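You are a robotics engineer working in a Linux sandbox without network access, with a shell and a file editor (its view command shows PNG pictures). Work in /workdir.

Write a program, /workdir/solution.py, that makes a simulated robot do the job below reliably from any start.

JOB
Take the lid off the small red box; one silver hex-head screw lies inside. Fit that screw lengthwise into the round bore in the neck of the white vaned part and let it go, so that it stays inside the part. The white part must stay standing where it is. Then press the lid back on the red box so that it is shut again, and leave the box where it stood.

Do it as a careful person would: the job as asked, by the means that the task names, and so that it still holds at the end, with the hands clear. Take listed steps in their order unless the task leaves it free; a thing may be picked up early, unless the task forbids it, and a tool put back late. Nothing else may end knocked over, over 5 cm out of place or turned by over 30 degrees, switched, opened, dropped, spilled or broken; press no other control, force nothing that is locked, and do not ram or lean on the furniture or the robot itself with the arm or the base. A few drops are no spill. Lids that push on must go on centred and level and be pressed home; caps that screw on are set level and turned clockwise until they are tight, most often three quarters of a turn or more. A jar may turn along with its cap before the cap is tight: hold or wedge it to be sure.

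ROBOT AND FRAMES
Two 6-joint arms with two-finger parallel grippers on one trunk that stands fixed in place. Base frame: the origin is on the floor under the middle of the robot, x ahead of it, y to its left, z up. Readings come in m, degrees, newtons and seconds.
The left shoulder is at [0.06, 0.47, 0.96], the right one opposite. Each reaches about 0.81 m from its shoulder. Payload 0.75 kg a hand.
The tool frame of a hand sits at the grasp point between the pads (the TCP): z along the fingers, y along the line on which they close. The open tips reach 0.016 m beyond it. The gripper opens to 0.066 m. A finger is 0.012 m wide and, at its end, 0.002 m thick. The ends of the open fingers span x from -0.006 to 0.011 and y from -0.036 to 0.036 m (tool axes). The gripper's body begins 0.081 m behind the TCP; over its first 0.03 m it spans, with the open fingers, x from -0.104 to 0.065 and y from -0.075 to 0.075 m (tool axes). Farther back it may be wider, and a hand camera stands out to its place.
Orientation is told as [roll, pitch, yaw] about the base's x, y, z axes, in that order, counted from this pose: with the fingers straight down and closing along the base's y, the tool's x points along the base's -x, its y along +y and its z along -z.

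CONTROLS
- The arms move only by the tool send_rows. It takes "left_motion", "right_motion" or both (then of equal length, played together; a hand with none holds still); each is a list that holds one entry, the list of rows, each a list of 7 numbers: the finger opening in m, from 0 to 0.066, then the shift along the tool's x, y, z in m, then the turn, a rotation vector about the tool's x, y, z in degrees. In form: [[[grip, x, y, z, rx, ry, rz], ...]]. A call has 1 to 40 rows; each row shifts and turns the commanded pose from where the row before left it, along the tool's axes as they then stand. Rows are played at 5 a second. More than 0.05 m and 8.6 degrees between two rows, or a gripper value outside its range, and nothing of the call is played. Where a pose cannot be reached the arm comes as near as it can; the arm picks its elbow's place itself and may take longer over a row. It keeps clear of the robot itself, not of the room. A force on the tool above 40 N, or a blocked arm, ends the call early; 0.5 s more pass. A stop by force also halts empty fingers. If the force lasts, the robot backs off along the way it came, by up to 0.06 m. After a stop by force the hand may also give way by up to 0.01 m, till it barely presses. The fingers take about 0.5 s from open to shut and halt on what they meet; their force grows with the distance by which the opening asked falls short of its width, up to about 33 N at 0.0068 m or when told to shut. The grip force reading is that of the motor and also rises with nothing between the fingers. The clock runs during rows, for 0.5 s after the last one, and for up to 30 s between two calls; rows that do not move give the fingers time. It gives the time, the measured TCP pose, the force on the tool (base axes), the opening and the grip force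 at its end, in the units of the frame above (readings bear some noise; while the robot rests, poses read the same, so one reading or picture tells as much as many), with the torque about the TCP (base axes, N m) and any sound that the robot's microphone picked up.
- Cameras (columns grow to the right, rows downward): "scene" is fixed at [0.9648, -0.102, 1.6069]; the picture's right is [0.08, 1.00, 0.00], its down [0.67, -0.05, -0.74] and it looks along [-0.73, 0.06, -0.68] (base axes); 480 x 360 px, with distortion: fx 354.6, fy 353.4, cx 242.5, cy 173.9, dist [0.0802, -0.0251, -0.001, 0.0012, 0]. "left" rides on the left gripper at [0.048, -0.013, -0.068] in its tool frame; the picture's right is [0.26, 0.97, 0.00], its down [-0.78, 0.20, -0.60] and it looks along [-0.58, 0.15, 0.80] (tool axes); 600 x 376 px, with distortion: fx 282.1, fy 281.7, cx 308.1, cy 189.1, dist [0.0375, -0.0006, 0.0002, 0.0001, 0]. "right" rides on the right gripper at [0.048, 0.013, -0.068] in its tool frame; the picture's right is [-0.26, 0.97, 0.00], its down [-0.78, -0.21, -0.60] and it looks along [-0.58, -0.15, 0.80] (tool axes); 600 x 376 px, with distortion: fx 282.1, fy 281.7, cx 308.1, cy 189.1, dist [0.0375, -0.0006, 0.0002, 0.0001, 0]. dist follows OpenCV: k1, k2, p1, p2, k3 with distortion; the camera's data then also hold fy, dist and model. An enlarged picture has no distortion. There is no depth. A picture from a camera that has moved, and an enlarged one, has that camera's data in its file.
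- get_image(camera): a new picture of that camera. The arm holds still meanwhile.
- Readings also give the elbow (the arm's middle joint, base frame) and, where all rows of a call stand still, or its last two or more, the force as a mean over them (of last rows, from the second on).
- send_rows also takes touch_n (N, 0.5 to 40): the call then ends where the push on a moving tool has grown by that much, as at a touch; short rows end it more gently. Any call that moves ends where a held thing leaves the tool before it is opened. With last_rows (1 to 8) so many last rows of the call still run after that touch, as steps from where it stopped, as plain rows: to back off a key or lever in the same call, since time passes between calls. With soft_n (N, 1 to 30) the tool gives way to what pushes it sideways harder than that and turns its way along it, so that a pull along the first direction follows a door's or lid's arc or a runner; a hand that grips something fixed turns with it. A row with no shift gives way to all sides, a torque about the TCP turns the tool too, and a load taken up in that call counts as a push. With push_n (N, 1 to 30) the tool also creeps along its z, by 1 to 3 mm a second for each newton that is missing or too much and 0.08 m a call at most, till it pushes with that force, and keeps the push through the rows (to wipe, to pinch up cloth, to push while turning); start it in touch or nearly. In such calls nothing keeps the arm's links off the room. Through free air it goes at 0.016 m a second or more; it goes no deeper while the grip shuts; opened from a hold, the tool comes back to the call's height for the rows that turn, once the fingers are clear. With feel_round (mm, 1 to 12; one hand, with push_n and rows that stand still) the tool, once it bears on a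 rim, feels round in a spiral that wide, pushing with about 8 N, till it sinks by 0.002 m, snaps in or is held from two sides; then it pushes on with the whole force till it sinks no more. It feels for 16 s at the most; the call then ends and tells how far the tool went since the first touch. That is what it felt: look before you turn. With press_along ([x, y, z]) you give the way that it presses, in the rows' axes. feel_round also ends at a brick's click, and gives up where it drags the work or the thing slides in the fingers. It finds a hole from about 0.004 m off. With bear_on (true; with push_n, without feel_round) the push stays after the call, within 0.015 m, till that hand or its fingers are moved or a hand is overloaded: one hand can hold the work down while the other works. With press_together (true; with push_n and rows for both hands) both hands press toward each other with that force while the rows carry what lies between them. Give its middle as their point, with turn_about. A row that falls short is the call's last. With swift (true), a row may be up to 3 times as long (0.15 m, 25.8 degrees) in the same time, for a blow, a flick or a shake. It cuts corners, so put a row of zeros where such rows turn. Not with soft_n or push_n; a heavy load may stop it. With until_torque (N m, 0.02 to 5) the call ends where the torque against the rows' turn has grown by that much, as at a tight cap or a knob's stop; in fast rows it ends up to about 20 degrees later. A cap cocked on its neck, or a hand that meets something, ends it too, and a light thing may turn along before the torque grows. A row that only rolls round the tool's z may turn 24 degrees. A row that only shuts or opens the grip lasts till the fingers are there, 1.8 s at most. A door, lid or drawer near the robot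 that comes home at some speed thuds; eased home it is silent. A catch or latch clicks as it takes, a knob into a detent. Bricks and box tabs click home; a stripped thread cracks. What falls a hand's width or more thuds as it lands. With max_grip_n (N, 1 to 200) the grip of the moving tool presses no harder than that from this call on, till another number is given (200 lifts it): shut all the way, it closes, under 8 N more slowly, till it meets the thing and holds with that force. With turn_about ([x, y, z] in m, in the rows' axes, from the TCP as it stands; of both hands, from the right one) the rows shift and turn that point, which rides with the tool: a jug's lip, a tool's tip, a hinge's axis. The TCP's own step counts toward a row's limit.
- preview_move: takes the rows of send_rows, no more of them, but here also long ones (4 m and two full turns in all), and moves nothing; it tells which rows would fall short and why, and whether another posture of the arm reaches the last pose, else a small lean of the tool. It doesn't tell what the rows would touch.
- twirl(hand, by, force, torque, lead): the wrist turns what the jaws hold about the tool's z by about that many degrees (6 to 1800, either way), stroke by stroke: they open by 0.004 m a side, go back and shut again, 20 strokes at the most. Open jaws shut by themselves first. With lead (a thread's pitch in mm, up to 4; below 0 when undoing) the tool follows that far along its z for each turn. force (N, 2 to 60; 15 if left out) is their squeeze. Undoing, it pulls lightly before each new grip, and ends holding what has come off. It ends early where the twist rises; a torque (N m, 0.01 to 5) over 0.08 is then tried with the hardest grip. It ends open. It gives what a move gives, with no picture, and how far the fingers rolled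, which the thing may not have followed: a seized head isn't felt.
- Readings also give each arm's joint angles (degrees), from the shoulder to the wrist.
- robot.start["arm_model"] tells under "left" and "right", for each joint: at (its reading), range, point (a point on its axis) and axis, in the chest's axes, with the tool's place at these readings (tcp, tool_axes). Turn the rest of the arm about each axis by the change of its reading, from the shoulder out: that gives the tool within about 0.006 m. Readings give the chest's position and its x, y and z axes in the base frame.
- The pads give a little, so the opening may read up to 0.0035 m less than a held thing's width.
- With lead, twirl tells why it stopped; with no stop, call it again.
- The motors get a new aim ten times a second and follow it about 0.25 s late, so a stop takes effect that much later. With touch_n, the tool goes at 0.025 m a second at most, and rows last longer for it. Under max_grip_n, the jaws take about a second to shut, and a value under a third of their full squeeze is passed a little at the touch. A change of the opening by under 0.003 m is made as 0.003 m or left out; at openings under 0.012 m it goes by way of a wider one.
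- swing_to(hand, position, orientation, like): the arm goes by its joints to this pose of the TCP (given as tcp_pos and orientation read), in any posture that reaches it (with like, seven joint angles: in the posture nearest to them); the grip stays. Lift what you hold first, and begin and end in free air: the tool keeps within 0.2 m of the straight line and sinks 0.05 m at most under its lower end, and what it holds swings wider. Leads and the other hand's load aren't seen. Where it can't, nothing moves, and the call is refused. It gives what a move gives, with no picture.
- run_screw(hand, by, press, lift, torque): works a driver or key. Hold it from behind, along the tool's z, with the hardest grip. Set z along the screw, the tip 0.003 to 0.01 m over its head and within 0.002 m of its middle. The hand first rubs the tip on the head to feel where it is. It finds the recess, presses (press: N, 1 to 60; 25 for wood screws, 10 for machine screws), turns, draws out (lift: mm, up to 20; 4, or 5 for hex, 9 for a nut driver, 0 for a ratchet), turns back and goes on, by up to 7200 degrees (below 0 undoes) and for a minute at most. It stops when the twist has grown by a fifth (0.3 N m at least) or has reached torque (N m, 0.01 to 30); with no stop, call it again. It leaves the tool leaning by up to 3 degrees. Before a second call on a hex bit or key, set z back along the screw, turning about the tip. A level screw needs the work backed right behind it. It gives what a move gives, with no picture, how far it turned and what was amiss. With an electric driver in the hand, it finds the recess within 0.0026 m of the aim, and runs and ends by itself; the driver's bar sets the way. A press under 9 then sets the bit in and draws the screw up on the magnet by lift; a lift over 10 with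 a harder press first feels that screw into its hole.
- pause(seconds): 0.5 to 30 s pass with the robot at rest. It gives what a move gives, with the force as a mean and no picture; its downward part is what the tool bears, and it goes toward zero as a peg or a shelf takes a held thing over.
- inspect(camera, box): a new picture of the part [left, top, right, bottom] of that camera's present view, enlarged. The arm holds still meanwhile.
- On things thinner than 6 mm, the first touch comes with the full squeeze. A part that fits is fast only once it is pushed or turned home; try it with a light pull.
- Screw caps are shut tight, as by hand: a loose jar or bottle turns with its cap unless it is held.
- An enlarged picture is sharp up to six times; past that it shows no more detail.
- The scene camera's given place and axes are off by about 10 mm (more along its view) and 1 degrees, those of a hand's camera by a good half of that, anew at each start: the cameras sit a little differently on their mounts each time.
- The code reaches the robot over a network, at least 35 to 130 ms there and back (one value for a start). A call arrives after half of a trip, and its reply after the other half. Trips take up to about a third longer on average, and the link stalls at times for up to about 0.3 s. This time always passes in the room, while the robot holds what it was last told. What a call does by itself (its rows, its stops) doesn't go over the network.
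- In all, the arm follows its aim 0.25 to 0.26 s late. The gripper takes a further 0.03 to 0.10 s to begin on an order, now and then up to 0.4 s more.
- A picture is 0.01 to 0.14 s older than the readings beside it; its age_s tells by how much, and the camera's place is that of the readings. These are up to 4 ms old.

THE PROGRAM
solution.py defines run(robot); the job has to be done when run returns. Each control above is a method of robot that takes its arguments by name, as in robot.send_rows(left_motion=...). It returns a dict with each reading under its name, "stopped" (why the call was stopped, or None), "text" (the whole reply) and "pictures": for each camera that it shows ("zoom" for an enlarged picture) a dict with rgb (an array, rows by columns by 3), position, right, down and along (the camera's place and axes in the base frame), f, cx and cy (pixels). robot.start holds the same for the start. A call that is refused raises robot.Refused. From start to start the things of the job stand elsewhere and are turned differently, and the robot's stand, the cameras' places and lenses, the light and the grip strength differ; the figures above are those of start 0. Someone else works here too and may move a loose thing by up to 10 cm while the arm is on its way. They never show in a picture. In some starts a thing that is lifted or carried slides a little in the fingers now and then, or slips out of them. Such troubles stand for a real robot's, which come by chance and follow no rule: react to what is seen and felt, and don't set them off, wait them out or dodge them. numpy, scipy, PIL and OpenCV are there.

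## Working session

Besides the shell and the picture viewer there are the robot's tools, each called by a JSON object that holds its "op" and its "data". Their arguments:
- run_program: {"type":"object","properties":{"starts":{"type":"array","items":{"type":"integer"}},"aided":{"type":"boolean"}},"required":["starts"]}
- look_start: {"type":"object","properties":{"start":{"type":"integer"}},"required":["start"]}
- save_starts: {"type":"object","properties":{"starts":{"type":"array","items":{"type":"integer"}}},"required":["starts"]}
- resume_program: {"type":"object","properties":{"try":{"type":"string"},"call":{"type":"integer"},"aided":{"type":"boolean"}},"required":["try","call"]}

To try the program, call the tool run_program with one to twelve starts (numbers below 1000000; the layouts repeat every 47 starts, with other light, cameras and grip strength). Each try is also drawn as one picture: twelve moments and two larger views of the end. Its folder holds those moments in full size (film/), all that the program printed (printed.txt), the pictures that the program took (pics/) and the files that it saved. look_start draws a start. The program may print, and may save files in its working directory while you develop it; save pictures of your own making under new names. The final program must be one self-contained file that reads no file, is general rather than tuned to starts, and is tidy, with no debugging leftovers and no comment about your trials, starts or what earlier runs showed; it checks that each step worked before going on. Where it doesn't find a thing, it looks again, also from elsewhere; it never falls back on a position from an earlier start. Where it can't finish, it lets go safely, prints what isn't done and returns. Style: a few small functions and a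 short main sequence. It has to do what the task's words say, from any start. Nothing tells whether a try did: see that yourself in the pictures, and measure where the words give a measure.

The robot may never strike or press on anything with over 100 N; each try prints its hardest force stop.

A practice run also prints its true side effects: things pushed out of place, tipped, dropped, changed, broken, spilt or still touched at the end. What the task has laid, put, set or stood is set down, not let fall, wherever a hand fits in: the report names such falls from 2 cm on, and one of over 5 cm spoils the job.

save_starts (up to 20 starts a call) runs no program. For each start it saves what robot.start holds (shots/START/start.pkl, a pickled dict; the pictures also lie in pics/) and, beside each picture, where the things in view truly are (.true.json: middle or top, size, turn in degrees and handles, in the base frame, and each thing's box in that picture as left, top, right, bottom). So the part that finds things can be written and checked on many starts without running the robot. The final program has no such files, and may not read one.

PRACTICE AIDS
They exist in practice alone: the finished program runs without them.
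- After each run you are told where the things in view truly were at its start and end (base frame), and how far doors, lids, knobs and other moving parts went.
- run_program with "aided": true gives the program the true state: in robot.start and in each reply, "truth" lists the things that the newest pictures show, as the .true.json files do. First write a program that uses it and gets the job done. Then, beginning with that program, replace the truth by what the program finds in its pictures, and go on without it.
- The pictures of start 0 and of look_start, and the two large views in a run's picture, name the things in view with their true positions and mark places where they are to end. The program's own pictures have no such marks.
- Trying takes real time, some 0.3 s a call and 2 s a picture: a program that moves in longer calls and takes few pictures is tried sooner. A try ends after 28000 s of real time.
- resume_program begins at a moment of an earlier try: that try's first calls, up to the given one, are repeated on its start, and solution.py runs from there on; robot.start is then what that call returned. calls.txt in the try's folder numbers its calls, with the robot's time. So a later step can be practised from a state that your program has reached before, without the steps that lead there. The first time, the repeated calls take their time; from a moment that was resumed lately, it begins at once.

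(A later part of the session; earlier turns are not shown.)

View /workdir/dev/v.png

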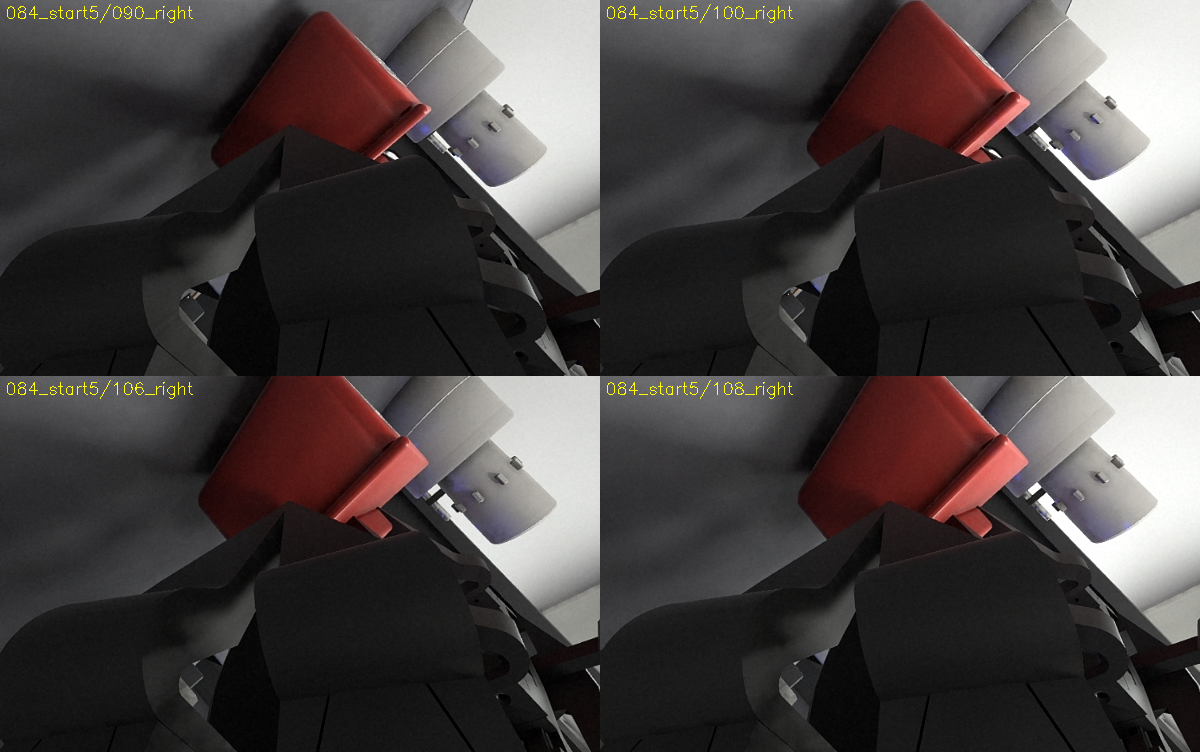

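```bash
cd /workdir; wc -l dev/src/*.py; cat dev/src/a_base.py
```

```text
  340 dev/src/a_base.py
  238 dev/src/b_see.py
  159 dev/src/c_room.py
  120 dev/src/d_plan.py
  113 dev/src/e_look.py
  222 dev/src/f_job.py
 1192 total
"""Open the red box, drop its screw into the bore of the white part, and shut the box again."""
from itertools import permutations, product

import cv2
import numpy as np
from numpy.linalg import inv, norm
from scipy.ndimage import distance_transform_edt, map_coordinates
from scipy.optimize import least_squares
from scipy.spatial import cKDTree
from scipy.spatial.transform import Rotation

TABLE = 0.78                          # height of the bench; all lengths in m
BOX = np.array([0.0375, 0.055, 0.045])    # half width, half length, height
LID = np.array([0.0395, 0.057, 0.003])
HANDLE = np.array([0.005, 0.025, 0.020])
FLOOR, WALL = 0.004, 0.003            # thickness of the box's floor and walls
SCREW, HEAD = 0.058, 0.017            # the screw's length, and its head across the flats
PART_TOP, NECK, BORE = TABLE + 0.16, 0.029, 0.0215
OPEN = 0.066
TIP = np.array([0.003, 0.0, 0.016])   # middle of the fingertips in the tool frame
X, Y, Z = np.eye(3)
DOWN = np.diag([-1.0, 1.0, -1.0])     # the tool's axes with the fingers straight down
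NOTHING = np.zeros((0, 3))
STIFFNESS = np.degrees([2.9, 4.3, 4.5, 1.05, 0.95, 1.0])    # of the joints, in N m/rad


class Trouble(Exception):
    """A step did not work out; it may be tried again."""


# ---------------------------------------------------------------- geometry

def frame(rotation=np.eye(3), position=(0, 0, 0)):
    pose = np.eye(4)
    pose[:3, :3], pose[:3, 3] = rotation, position
    return pose


def turn(axis, degrees):
    return cv2.Rodrigues(np.radians(degrees) * np.asarray(axis, float))[0]


def spin(rotation):
    return Rotation.from_matrix(rotation).as_rotvec()


def shifted(pose, by):
    return frame(pose[:3, :3], pose[:3, 3] + by)


def apply(pose, points):
    return np.asarray(points) @ pose[:3, :3].T + pose[:3, 3]


def standing(x, y, yaw=0.0, z=TABLE):
    return frame(turn(Z, yaw), (x, y, z))


def yaw_of(pose):
    return np.degrees(np.arctan2(pose[1, 0], pose[0, 0]))


def distance(a, b):
    return norm(a[:3, 3] - b[:3, 3])


def pointing(azimuth, lean, roll=0.0):
    """Tool axes with the fingers leaning out of the vertical toward an azimuth."""
    return turn(Z, azimuth) @ turn(Y, -lean) @ DOWN @ turn(Z, roll)


def tip_at(rotation, point):
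    return frame(rotation, point - rotation @ TIP)


def between(a, b, share):
    w = spin(a[:3, :3].T @ b[:3, :3])
    return frame(a[:3, :3] @ cv2.Rodrigues(w * share)[0], a[:3, 3] + share * (b[:3, 3] - a[:3, 3]))


def steps(a, b, length, degrees):
    angle = np.degrees(norm(spin(a[:3, :3].T @ b[:3, :3])))
    n = int(max(distance(a, b) / length, angle / degrees)) + 1
    return [between(a, b, (i + 1) / n) for i in range(n)]


# ---------------------------------------------------------------- the arms

class Hand:
    """One arm. q is what its motors read; pose is where the tool truly is, once calibrated."""

    def __init__(self, robot, name):
        self.robot, self.name = robot, name
        model, joints = robot.start["arm_model"][name], [0, 1, 3, 4, 5, 6]
        chest = frame(np.transpose(robot.start["chest axes"]), robot.start["chest position"])
        self.points = apply(chest, np.array(model["point"])[joints])
        axes = np.array(model["axis"])[joints] @ chest[:3, :3].T
        self.axes = axes / norm(axes, axis=1, keepdims=True)
        self.twists = np.zeros((6, 4, 4))
        self.twists[:, :3, :3] = np.cross(np.eye(3), self.axes[:, None])
        self.twists[:, :3, 3] = np.cross(self.points, self.axes)
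        self.rest = np.radians(model["at"])[joints]
        self.limits = np.radians(model["range"])[joints]
        self.tool = chest @ frame(Rotation.from_matrix(np.transpose(model["tool_axes"])).as_matrix(), model["tcp"])
        self.side = np.sign(self.points[1, 1])
        self.error = self.usual_error = np.zeros(6)
        self.read(robot.start)
        self.aim, self.grip, self.load = self.fk(self.q), OPEN, NOTHING
        self.mount = inv(self.aim) @ camera_pose(robot.start["pictures"][name])
        self.camera = self.mount

    def links(self, q):
        a = (q - self.rest)[:, None, None]
        links = np.eye(4) + np.sin(a) * self.twists + (1 - np.cos(a)) * (self.twists @ self.twists)
        for i in range(1, 6):
            links[i] = links[i - 1] @ links[i]
        return links

    def fk(self, q):
        return self.links(q)[5] @ self.tool

    def pivots(self, q):
        links = self.links(q)
        rotate = lambda v: np.einsum("nij,nj->ni", links[:, :3, :3], v)
        return rotate(self.points) + links[:, :3, 3], rotate(self.axes)

    def jacobian(self, q, point):
        points, axes = self.pivots(q)
        return np.vstack([np.cross(axes, point - points).T, axes.T])

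    def ik(self, goal, q):
        for _ in range(40):
            pose = self.fk(q)
            miss = np.r_[goal[:3, 3] - pose[:3, 3], spin(goal[:3, :3] @ pose[:3, :3].T)]
            if norm(miss) < 1e-5:
                break
            J = self.jacobian(q, pose[:3, 3])
            step = np.linalg.solve(J.T @ J + 1e-5 * np.eye(6), J.T @ miss)
            q = q + step * min(1, 0.4 / np.abs(step).max())
        return q

    def lags(self, q):
        """How far each joint rests from its command under the hand's weight, and trails it by friction."""
        load = self.jacobian(q, apply(self.fk(q), -0.13 * Z))[2]
        return (np.radians([0, 0.27, -0.38, 0, 0, 0] + [0, 3.6, 0, 6, 2.8, 0] * load),
                np.radians([0.21, 0.17, 0.54, 0.18, 0.3, 0.25] + [0, 2.26, 0, 3.2, 0, 0] * np.abs(load)))

    def reaches(self, goal):
        return 0.25 < norm(goal[:3, 3] - 0.2 * goal[:3, 2] - self.points[1]) < 0.592

    def azimuth(self, point):
        return np.degrees(np.arctan2(point[1] - self.points[1, 1], point[0] - self.points[1, 0]))

    def posture(self, goal):
        """True joint angles for a pose, elbow up and forearm little rolled; None if there are none."""
        if not self.reaches(goal):
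            return None
        base = np.radians(self.azimuth(goal[:3, 3] - 0.2 * goal[:3, 2])) * self.axes[0, 2]
        for bend, roll in product((1.0, -0.5), (0, 2, -2)):
            q = self.ik(goal, np.array([base, 0.4, 1.4, 0, bend, roll]))
            if np.cos(q[3]) < 0:
                q[3:] = q[3] + np.pi, -q[4], q[5] + np.pi
            q = (q + np.pi) % (2 * np.pi) - np.pi
            if np.abs(self.fk(q) - goal).max() < 1e-3 and q[2] > 0.3:
                return q if np.all((self.limits - (q - self.usual_error)[:, None]) * [-1, 1] > 0.1) else None
        return None

    def read(self, reply):
        value = lambda key: reply[f"{self.name}_{key}"]
        rotation = Rotation.from_euler("xyz", value("orientation"), degrees=True).as_matrix() @ DOWN
        self.q = self.ik(frame(rotation, value("tcp_pos")), np.radians(np.delete(value("joint angles"), 2)))
        self.width = value("width")

    @property
    def angles(self):
        return self.q + self.error

    @property
    def pose(self):
        return self.fk(self.angles)

    @property
    def command(self):
        return self.ik(self.aim, self.q)

    def settle(self, q):
        """Let the robot itself swing to these joint readings, so that the commanded pose is known again."""
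        self.aim = self.fk(q)
        orientation = Rotation.from_matrix(self.aim[:3, :3] @ DOWN).as_euler("xyz", degrees=True)
        self.read(self.robot.swing_to(hand=self.name, position=self.aim[:3, 3].tolist(), orientation=orientation.tolist(),
                                      like=np.insert(np.degrees(q), 2, 0).tolist()))

    def rows(self, path):
        """Rows that lead the commanded pose along a path of joint angles."""
        rows = []
        for q in path:
            for pose in steps(self.aim, self.fk(q), 0.045, 8):
                step, self.aim = inv(self.aim) @ pose, pose
                rows.append([self.grip, *step[:3, 3].tolist(), *np.degrees(spin(step[:3, :3])).tolist()])
        return rows

    def play(self, path, **options):
        return play({self: path}, **options)

    def move(self, goal, step=0.02, trim=0):
        """Go straight to a pose, leading each joint by its lag; then trim what is left, so many times."""
        q, lag, path = self.q, self.command - self.q, []
        for pose in steps(self.pose, goal, step, 250 * step):
            last, q = q, self.ik(pose, q + self.error) - self.error
            sag, friction = self.lags(q)
            lag = lag + np.clip(np.abs(q - last) / 7e-4, 0, 1) * (sag + friction * np.sign(q - last) - lag)
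            path.append(q + lag)
        self.play(path)
        for _ in range(trim):
            if distance(self.pose, goal) < 0.0007:
                break
            miss, lag = q - self.q, self.command - self.q
            lead = np.where(miss > 0, np.maximum(lag, sag + 0.7 * friction), np.minimum(lag, sag - 0.7 * friction))
            self.play([np.where(np.abs(miss) > 5e-4, q + lead, self.q + lag)])

    def swing(self, *postures):
        """Go by the joints through these postures."""
        path, last = [self.command], self.q
        for q in np.array(postures) - self.error:
            sag, friction = self.lags(q)
            end, last = q + sag + friction * np.sign(q - last), q
            path += list(np.linspace(path[-1], end, int(np.abs(end - path[-1]).sum() / 0.12) + 2)[1:])
        self.play(path[1:])

    def pushing(self, force, point):
        """How far the command must lead the joints for the hand to exert this force at a point."""
        bend = self.jacobian(self.angles, point)[:3].T @ force / STIFFNESS
        sag, friction = self.lags(self.q)
        return bend + sag + friction * np.clip(bend / 0.005, -1, 1)

    def relax(self):
        self.play([self.q + self.lags(self.q)[0]])

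    def jaws(self, width):
        if width != self.grip:
            self.grip = width
            self.play([self.command])

    def look(self):
        return View(self.robot.get_image(camera=self.name)["pictures"][self.name], self)


def play(paths, **options):
    """Play a path on each given hand, together; gives the sounds heard. A stop is a Trouble."""
    rows = {hand: hand.rows(path) for hand, path in paths.items()}
    count, heard = max(map(len, rows.values())), ""
    for hand in rows:
        rows[hand] += [[hand.grip] + [0.0] * 6] * (count - len(rows[hand]))
    for first in range(0, count, 40):
        reply = hand.robot.send_rows(**{f"{h.name}_motion": [r[first:first + 40]] for h, r in rows.items()}, **options)
        heard += " ".join(line for line in reply["text"].splitlines() if "heard" in line)
        for hand in rows:
            hand.read(reply)
            hand.aim = hand.fk(hand.q) if reply["stopped"] else hand.aim
        if reply["stopped"]:
            raise Trouble(reply["stopped"])
        if "out of reach" in reply["text"]:
            for hand in rows:
                hand.settle(hand.q)
            raise Trouble("an arm fell short of its way")
    return heard


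# ---------------------------------------------------------------- pictures

def camera_pose(picture):
    axes = np.transpose([picture["right"], picture["down"], picture["along"]])
    return frame(Rotation.from_matrix(axes).as_matrix(), picture["position"])


class View:
    """A hand camera's picture, freed of distortion, with the joint angles at which it was taken."""

    def __init__(self, picture, hand):
        f = picture["f"]
        self.K = np.array([[f, 0, picture["cx"]], [0, picture.get("fy", f), picture["cy"]], [0, 0, 1]])
        self.size = np.array(picture["rgb"].shape[1::-1])
        maps = cv2.initUndistortRectifyMap(self.K, np.array(picture.get("dist", [0.0] * 5)), None, self.K,
                                           self.size.tolist(), cv2.CV_32FC1)
        self.rgb = cv2.remap(picture["rgb"].astype(np.float32), *maps, cv2.INTER_LINEAR, borderMode=cv2.BORDER_REPLICATE)
        self.grey = cv2.GaussianBlur(self.rgb[..., 1], (0, 0), 0.7)
        self.valid = (np.min(maps, 0) > 2) & (maps[0] < self.size[0] - 3) & (maps[1] < self.size[1] - 3)
        self.hand, self.width = hand, hand.width
        self.q = hand.ik(camera_pose(picture) @ inv(hand.mount), hand.q)

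    @property
    def pose(self):
        return self.hand.fk(self.q + self.hand.error) @ self.hand.camera

    def project(self, points, pose=None):
        p = apply(inv(self.pose if pose is None else pose), points) @ self.K.T
        return p[..., :2] / np.maximum(p[..., 2:], 0.005)

    def onto(self, pixels, z):
        """Where the rays of these pixels meet the level plane at height z."""
        pose = self.pose
        rays = np.c_[pixels, np.ones(len(pixels))] @ (pose[:3, :3] @ inv(self.K)).T
        return pose[:3, 3] + rays * (z - pose[2, 3]) / np.minimum(rays[:, 2:], -1e-3)

    def covered(self, points, margin=2):
        """Mask of what a convex body, given by its points, covers of the picture."""
        mask, points = np.zeros(self.valid.shape, np.uint8), points[apply(inv(self.pose), points)[:, 2] > 0.015]
        if len(points) > 2:
            cv2.fillConvexPoly(mask, cv2.convexHull(self.project(points).astype(np.int32)), 1)
        return cv2.dilate(mask, np.ones((2 * margin + 1,) * 2)) > 0

    def clear(self, bodies=()):
        """Mask of the pixels that are hidden neither by this hand's fingers nor by the given bodies."""
        tool = self.pose @ inv(self.hand.camera)
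        fingers = [self.covered(apply(tool, finger_points(self.width, [side]))) for side in (1, -1)]
        return self.valid & ~np.any(fingers + [self.covered(body, 6) for body in bodies], 0)


def sample(image, pixels, order=1):
    return map_coordinates(image.astype(np.float32), [pixels[..., 1], pixels[..., 0]], order=order)


def normals_of(tangents):
    return tangents[..., ::-1] * [1, -1] / (norm(tangents, axis=-1, keepdims=True) + 1e-9)


def fit_edges(grey, usable, contour, x, spread):
    """Adjust x till a contour lies on dark-to-bright edges; gives x and the share of it that does."""
    first = x
    for reach in (5, 3, 2):
        pixels, normals = contour(x)
        probes = pixels[:, None] + normals[:, None] * np.arange(-reach, reach + 0.1, 0.25)[:, None]
        rise = sample(grey, probes + 0.7 * normals[:, None]) - sample(grey, probes - 0.7 * normals[:, None])
        found = probes[np.arange(len(pixels)), rise.argmax(1)]
        good = (rise.max(1) > 4) & (sample(usable, probes, 0).min(1) > 0)
        misses = lambda y: ((contour(y)[0] - found) * normals).sum(1)[good]
        x = least_squares(lambda y: np.r_[misses(y), 0.5 * (y - first) / spread], x,
                          loss="cauchy", f_scale=0.5, x_scale=spread, max_nfev=15).x
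    return x, (np.abs(misses(x)) < 0.8).sum() / len(pixels)
```

```bash
cd /workdir; cat dev/src/f_job.py; cat dev/build.sh; cat dev/debug.py
```

```text
# ---------------------------------------------------------------- the steps of the job

def withdraw(hand, length=0.06):
    """Draw the hand back along its fingers."""
    hand.move(shifted(hand.pose, -length * hand.pose[:3, 2]))


def let_go(hand, width=OPEN):
    hand.relax()
    hand.jaws(width)
    hand.load = NOTHING
    withdraw(hand)


def take_handle(cell, hand, name, grip):
    """Pinch the handle of the shut box or of the loose lid by its ends."""
    goal = lambda: (cell.lid if name == "lid" else lid_on(cell.box)) @ grip
    locate(cell, hand, name, goal()[:3, :3], 0.17)
    hand.move(shifted(goal(), -0.03 * goal()[:3, 2]), trim=1)
    hand.move(goal(), 0.008, trim=2)
    note("  at handle", (hand.pose - goal())[:3, 3] * 1e3)  # dbg
    hand.relax()
    hand.jaws(0)
    note("  gripped", hand.width, state())  # dbg
    if abs(hand.width - 2 * HANDLE[1]) > 0.005:
        raise Trouble("the fingers missed the handle")


def carry_box(cell, hand, stand):
    """Carry the shut box by its handle, just above the bench, to a new place."""
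    grip = inv(cell.box) @ hand.pose
    hand.move(shifted(hand.pose, 0.005 * Z), 0.005)
    hand.move(shifted(stand @ grip, 0.005 * Z), 0.012)
    hand.move(stand @ grip, 0.005, trim=1)
    cell.box = stand


def pull_apart(lifter, holder, inward):
    """Press the box's wall against the grip on its handle and draw the lid up, harder and harder."""
    rest, point = {hand: hand.q for hand in (lifter, holder)}, apply(holder.pose, TIP)
    for push, lift in LADDER:
        force = push * inward - lift * Z
        heard = play({hand: np.linspace(hand.command, rest[hand] + hand.pushing(sign * force, point), 3)[1:]
                      for hand, sign in ((lifter, -1), (holder, 1))})
        note("  pull", push, lift, heard, (apply(holder.pose, TIP) - point) * 1e3, (lifter.pose - lifter.fk(rest[lifter] + lifter.error))[:3, 3] * 1e3, state())  # dbg
        if "pop" in heard:
            return True
        if norm(apply(holder.pose, TIP) - point) > 0.02:
            break
    return False


LADDER = ((5, 0), (7, 1.5), (9, 3), (11, 4.5), (13, 6), (15, 8), (17, 10))


def take_lid_off(cell):
    """One hand takes the lid's handle, the other holds the box back by its end wall."""
    lifter, grip, stand, (push, inward) = opening_plan(cell)
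    holder = cell.other(lifter)
    note("plan", lifter.name, (stand - cell.box)[:2, 3], round(yaw_of(stand)), np.degrees(holder.posture(stand @ push)))  # dbg
    check_part(cell, lifter, lifter.posture(lid_on(cell.box) @ grip))
    take_handle(cell, lifter, "box", grip)
    cell.home = cell.box if cell.home is None else cell.home
    if distance(cell.box, stand) > 0.015 or abs(yaw_of(inv(stand) @ cell.box)) > 8:
        carry_box(cell, lifter, stand)
    check_part(cell, holder, holder.posture(stand @ push))
    locate(cell, holder, "box", (cell.box @ push)[:3, :3], 0.22)
    holder.jaws(0)
    holder.move(cell.box @ shifted(push, -0.012 * inward), trim=1)
    holder.move(cell.box @ push, 0.005, trim=1)
    inward = cell.box[:3, :3] @ inward
    popped = pull_apart(lifter, holder, inward)
    snapshot(cell)  # dbg
    if popped:
        cell.shut = False
        lifter.move(shifted(lifter.pose, 0.025 * Z), 0.01)
    holder.move(shifted(holder.pose, -0.02 * inward + 0.005 * Z), 0.01)
    withdraw(holder, 0.03)
    park(cell, holder)
    if not popped:
        raise Trouble("the lid did not come off")
    lay_lid(cell, lifter, grip)


def lay_lid(cell, hand, grip):
    """Lay the lid that a hand holds on a bare place of the bench."""
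    grip = inv(fit_held_lid(hand.look(), inv(grip)))
    spot = lid_spot(cell, hand, grip)
    hand.move(shifted(hand.pose, (TABLE + 0.085 - hand.pose[2, 3]) * Z))
    hand.load = apply(inv(grip), LID_POINTS)
    travel(cell, hand, hand.posture(shifted(spot @ grip, 0.03 * Z)))
    hand.move(shifted(spot @ grip, -0.002 * Z), 0.006)
    note("  lid laid", state())  # dbg
    cell.lid = spot
    let_go(hand)


def screw_in_box(cell, view):
    """The screw's pose in the frame of the open box, if this view shows both."""
    found = recognise(view, OPEN_BOX, cell.box, in_the_way(cell, view.hand, "box"))
    if found is None:
        return None
    cell.box, view.hand.error = found[:2]
    inside = view.covered(apply(cell.box, slab(*BOX[:2] - WALL, 0.003, [BOX[2]])), 0)
    floor = view.covered(apply(cell.box, slab(*BOX[:2] - WALL, 0.003, [FLOOR, HEAD])), 0)
    screw = find_screw(view, TABLE + FLOOR, inside & floor & view.clear())
    return None if screw is None else inv(cell.box) @ screw


def take_screw(cell):
    """Find the screw in the box and pick it up by its shank; gives the hand and its grip."""
    looker = min(cell.hands, key=lambda hand: norm(hand.points[1] - cell.box[:3, 3]))
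    park(cell, cell.other(looker))
    screw = search(cell, looker, apply(cell.box, 0.02 * Z), lambda view: screw_in_box(cell, view), TABLE + 0.08,
                   cost=lambda choice: norm((choice[1] - cell.box[:3, 3]) * [1, 1, 0.3]))
    if screw is None:
        raise Trouble("the screw is not to be seen")
    note("screw", screw[:2, 3] * 1e3, round(yaw_of(screw), 1), state())  # dbg
    for hand in (looker, cell.other(looker)):
        grip = screw_plan(cell, hand, cell.box @ screw, cell.box)
        if grip is not None:
            break
        park(cell, hand)
    else:
        raise Trouble("no hand can both reach the screw and the bore")
    goal = lambda: cell.box @ screw @ grip
    check_part(cell, hand, hand.posture(goal()))
    locate(cell, hand, "box", goal()[:3, :3], 0.17)
    hand.jaws(0.022)
    hand.move(shifted(goal(), -0.05 * goal()[:3, 2]), trim=2)
    snapshot(cell, hand)  # dbg
    hand.move(goal(), 0.006, trim=2)
    note("  at screw", hand.name, (hand.pose - goal())[:3, 3] * 1e3, state())  # dbg
    snapshot(cell, hand)  # dbg
    hand.relax()
    hand.jaws(0)
    note("  gripped", hand.width, state())  # dbg
    if not 0.004 < hand.width < HEAD + 0.003:
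        raise Trouble("the fingers missed the screw")
    hand.load = apply(inv(grip), SCREW_POINTS)
    hand.move(shifted(hand.pose, 0.065 * Z), 0.01)
    snapshot(cell, hand)  # dbg
    return hand, grip


def fit_screw(cell):
    """Lower the screw into the bore and let it go."""
    hand, grip = take_screw(cell)
    pose, depth = insertion(cell, hand, grip)
    check_part(cell, hand, hand.posture(mouth_view(hand, pose, cell.mouth)), 1)
    travel(cell, hand, hand.posture(mouth_view(hand, pose, cell.mouth)))
    mouth = find_mouth(hand.look(), cell.mouth, 0.03, in_the_way(cell, hand))
    if mouth is None:
        raise Trouble("the bore is not to be seen")
    hand.move(shifted(pose, mouth + (depth + 0.012) * Z), trim=2)
    note("  over bore", mouth * 1e3, state())  # dbg
    snapshot(cell, hand)  # dbg
    hand.move(shifted(pose, mouth), 0.006, trim=1)
    note("  in bore", hand.width, state())  # dbg
    snapshot(cell, hand)  # dbg
    hand.relax()
    hand.jaws(0.035)
    hand.load = NOTHING
    note("  released", state())  # dbg
    hand.move(shifted(hand.pose, 0.02 * Z - 0.05 * hand.pose[:3, 2]))
    park(cell, hand)


def press_lid_on(cell):
    """Take the lid from the bench, centre it over the box and press till it snaps."""
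    for hand in sorted(cell.hands, key=lambda hand: norm(hand.points[1] - cell.box[:3, 3])):
        ways = [(grip, turned) for grip in handle_grips(cell, hand, cell.lid) for turned in (frame(), frame(turn(Z, 180)))
                if handle_posture(cell, hand, lid_on(cell.box) @ turned, grip) is not None
                and abs(yaw_of(inv(cell.lid) @ cell.box @ turned)) < 120]
        if ways:
            break
    else:
        raise Trouble("no hand reaches both the lid and the box")
    (grip, turned), seat = ways[0], lambda: lid_on(cell.box) @ turned
    park(cell, cell.other(hand))
    check_part(cell, hand, hand.posture(seat() @ grip))
    locate(cell, hand, "box", (seat() @ grip)[:3, :3], 0.17)
    error_at_box = hand.error
    take_handle(cell, hand, "lid", grip)
    hand.move(shifted(hand.pose, 0.03 * Z), 0.01)
    grip, cell.lid = inv(fit_held_lid(hand.look(), inv(grip))), None
    hand.load, hand.error = apply(inv(grip), LID_POINTS), error_at_box
    travel(cell, hand, hand.posture(shifted(seat() @ grip, 0.04 * Z)))
    hand.move(shifted(seat() @ grip, 0.004 * Z), 0.01, trim=2)
    note("  over box", (hand.pose - seat() @ grip)[:3, 3] * 1e3, state())  # dbg
    hand.move(seat() @ grip, 0.004)
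    rest = hand.q
    for force in (4, 8, 12, 17, 23):
        heard = hand.play([rest + hand.pushing(-force * Z, apply(hand.pose @ inv(grip), 0 * Z))] * 2)
        note("  press", force, heard, state())  # dbg
        if "snap" in heard:
            cell.shut = True
            break
    hand.relax()
    if cell.shut:
        carry_box(cell, hand, cell.home)
    let_go(hand)
    park(cell, hand)
    note("end", state())  # dbg


def run(robot):
    robot = watch(robot)  # dbg
    cell = Cell(robot)
    for hand in cell.hands:
        hand.settle(hand.posture(home(hand)))
    for step in (survey, take_lid_off, fit_screw, press_lid_on):
      for attempt in range(3):
        try:
            step(cell)
            note("done", step.__name__, state())  # dbg
            break
        except Trouble as trouble:
            print("Not done:", step.__name__, trouble)
            if "moved" not in str(trouble) and "where it was" not in str(trouble) or min(h.grip for h in cell.hands) < 0.01:
                return
cd /workdir
if [ "$1" = final ]; then cat dev/src/[a-s]_*.py | grep -v '# dbg$' > solution.py; else cat dev/src/[a-s]_*.py dev/debug.py $2 > solution.py; fi
python3 -c "import ast;ast.parse(open('solution.py').read())"; wc -l solution.py


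import time, pickle
np.set_printoptions(precision=1, suppress=True, linewidth=220)
class Watch:
    def __init__(s, robot):
        s.robot, s.start, s.Refused, s.truth, s.t, s.n, s.pics = robot, robot.start, robot.Refused, {}, 0, 0, []
        s.take(robot.start)
    def take(s, r):
        s.t = r.get("time_s", s.t)
        for k in s.truth: s.truth[k]["old"] = "~"
        for t in r.get("truth", []) or []: s.truth[t["name"]] = dict(t, old="")
        for l in r["text"].splitlines():
            if not l.startswith(("left_", "right_", "chest", "time_s", "truth", "arm_model")) and s.n and "picture" not in l and "joints allow" not in l and l != "taken": print("   TEXT", s.n, l[:260])
    def __getattr__(s, k):
        def f(**a):
            r = getattr(s.robot, k)(**a); s.n += 1; s.take(r); return r
        return f
def watch(robot):
    global W
    W = Watch(robot); return W
def note(*a): print("%3d" % W.n, *a)
def state():
    out = []
    for k, n in (("parts box", "B"), ("parts box lid", "L"), ("boxed bolt", "S"), ("calibration master", "W")):
        t = W.truth.get(k)
        if t: out.append("%s%s(%.1f %.1f %.1f y%d t%d)" % (n, t["old"], *(np.array(t["centre"]) * 1e3), t["yaw"], t["tilt"]))
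    return " ".join(out)
def off_truth(name, pose):
    t = W.truth.get({"box": "parts box", "lid": "parts box lid"}[name])
    return t and ("off", (pose[:2, 3] - t["centre"][:2]) * 1e3)
def snapshot(cell, hand=None):
    if W.truth: W.get_image(camera=hand.name if hand else "scene")
_look = Hand.look
def _logged(self):
    p = self.robot.get_image(camera=self.name)["pictures"][self.name]
    W.pics.append(dict(n=W.n, hand=self.name, pic=p, q=self.q, width=self.width, error=self.error, usual=self.usual_error, camera=self.camera, truth={k: dict(v) for k, v in W.truth.items()}))
    return View(p, self)
Hand.look = _logged
_run = run
def run(robot):
    t = time.process_time()
    try: _run(robot)
    finally:
        print("cpu", round(time.process_time() - t), "sim", W.t, "calls", W.n)
        pickle.dump((dict(robot.start), W.pics), open("looks.pkl", "wb"))
```

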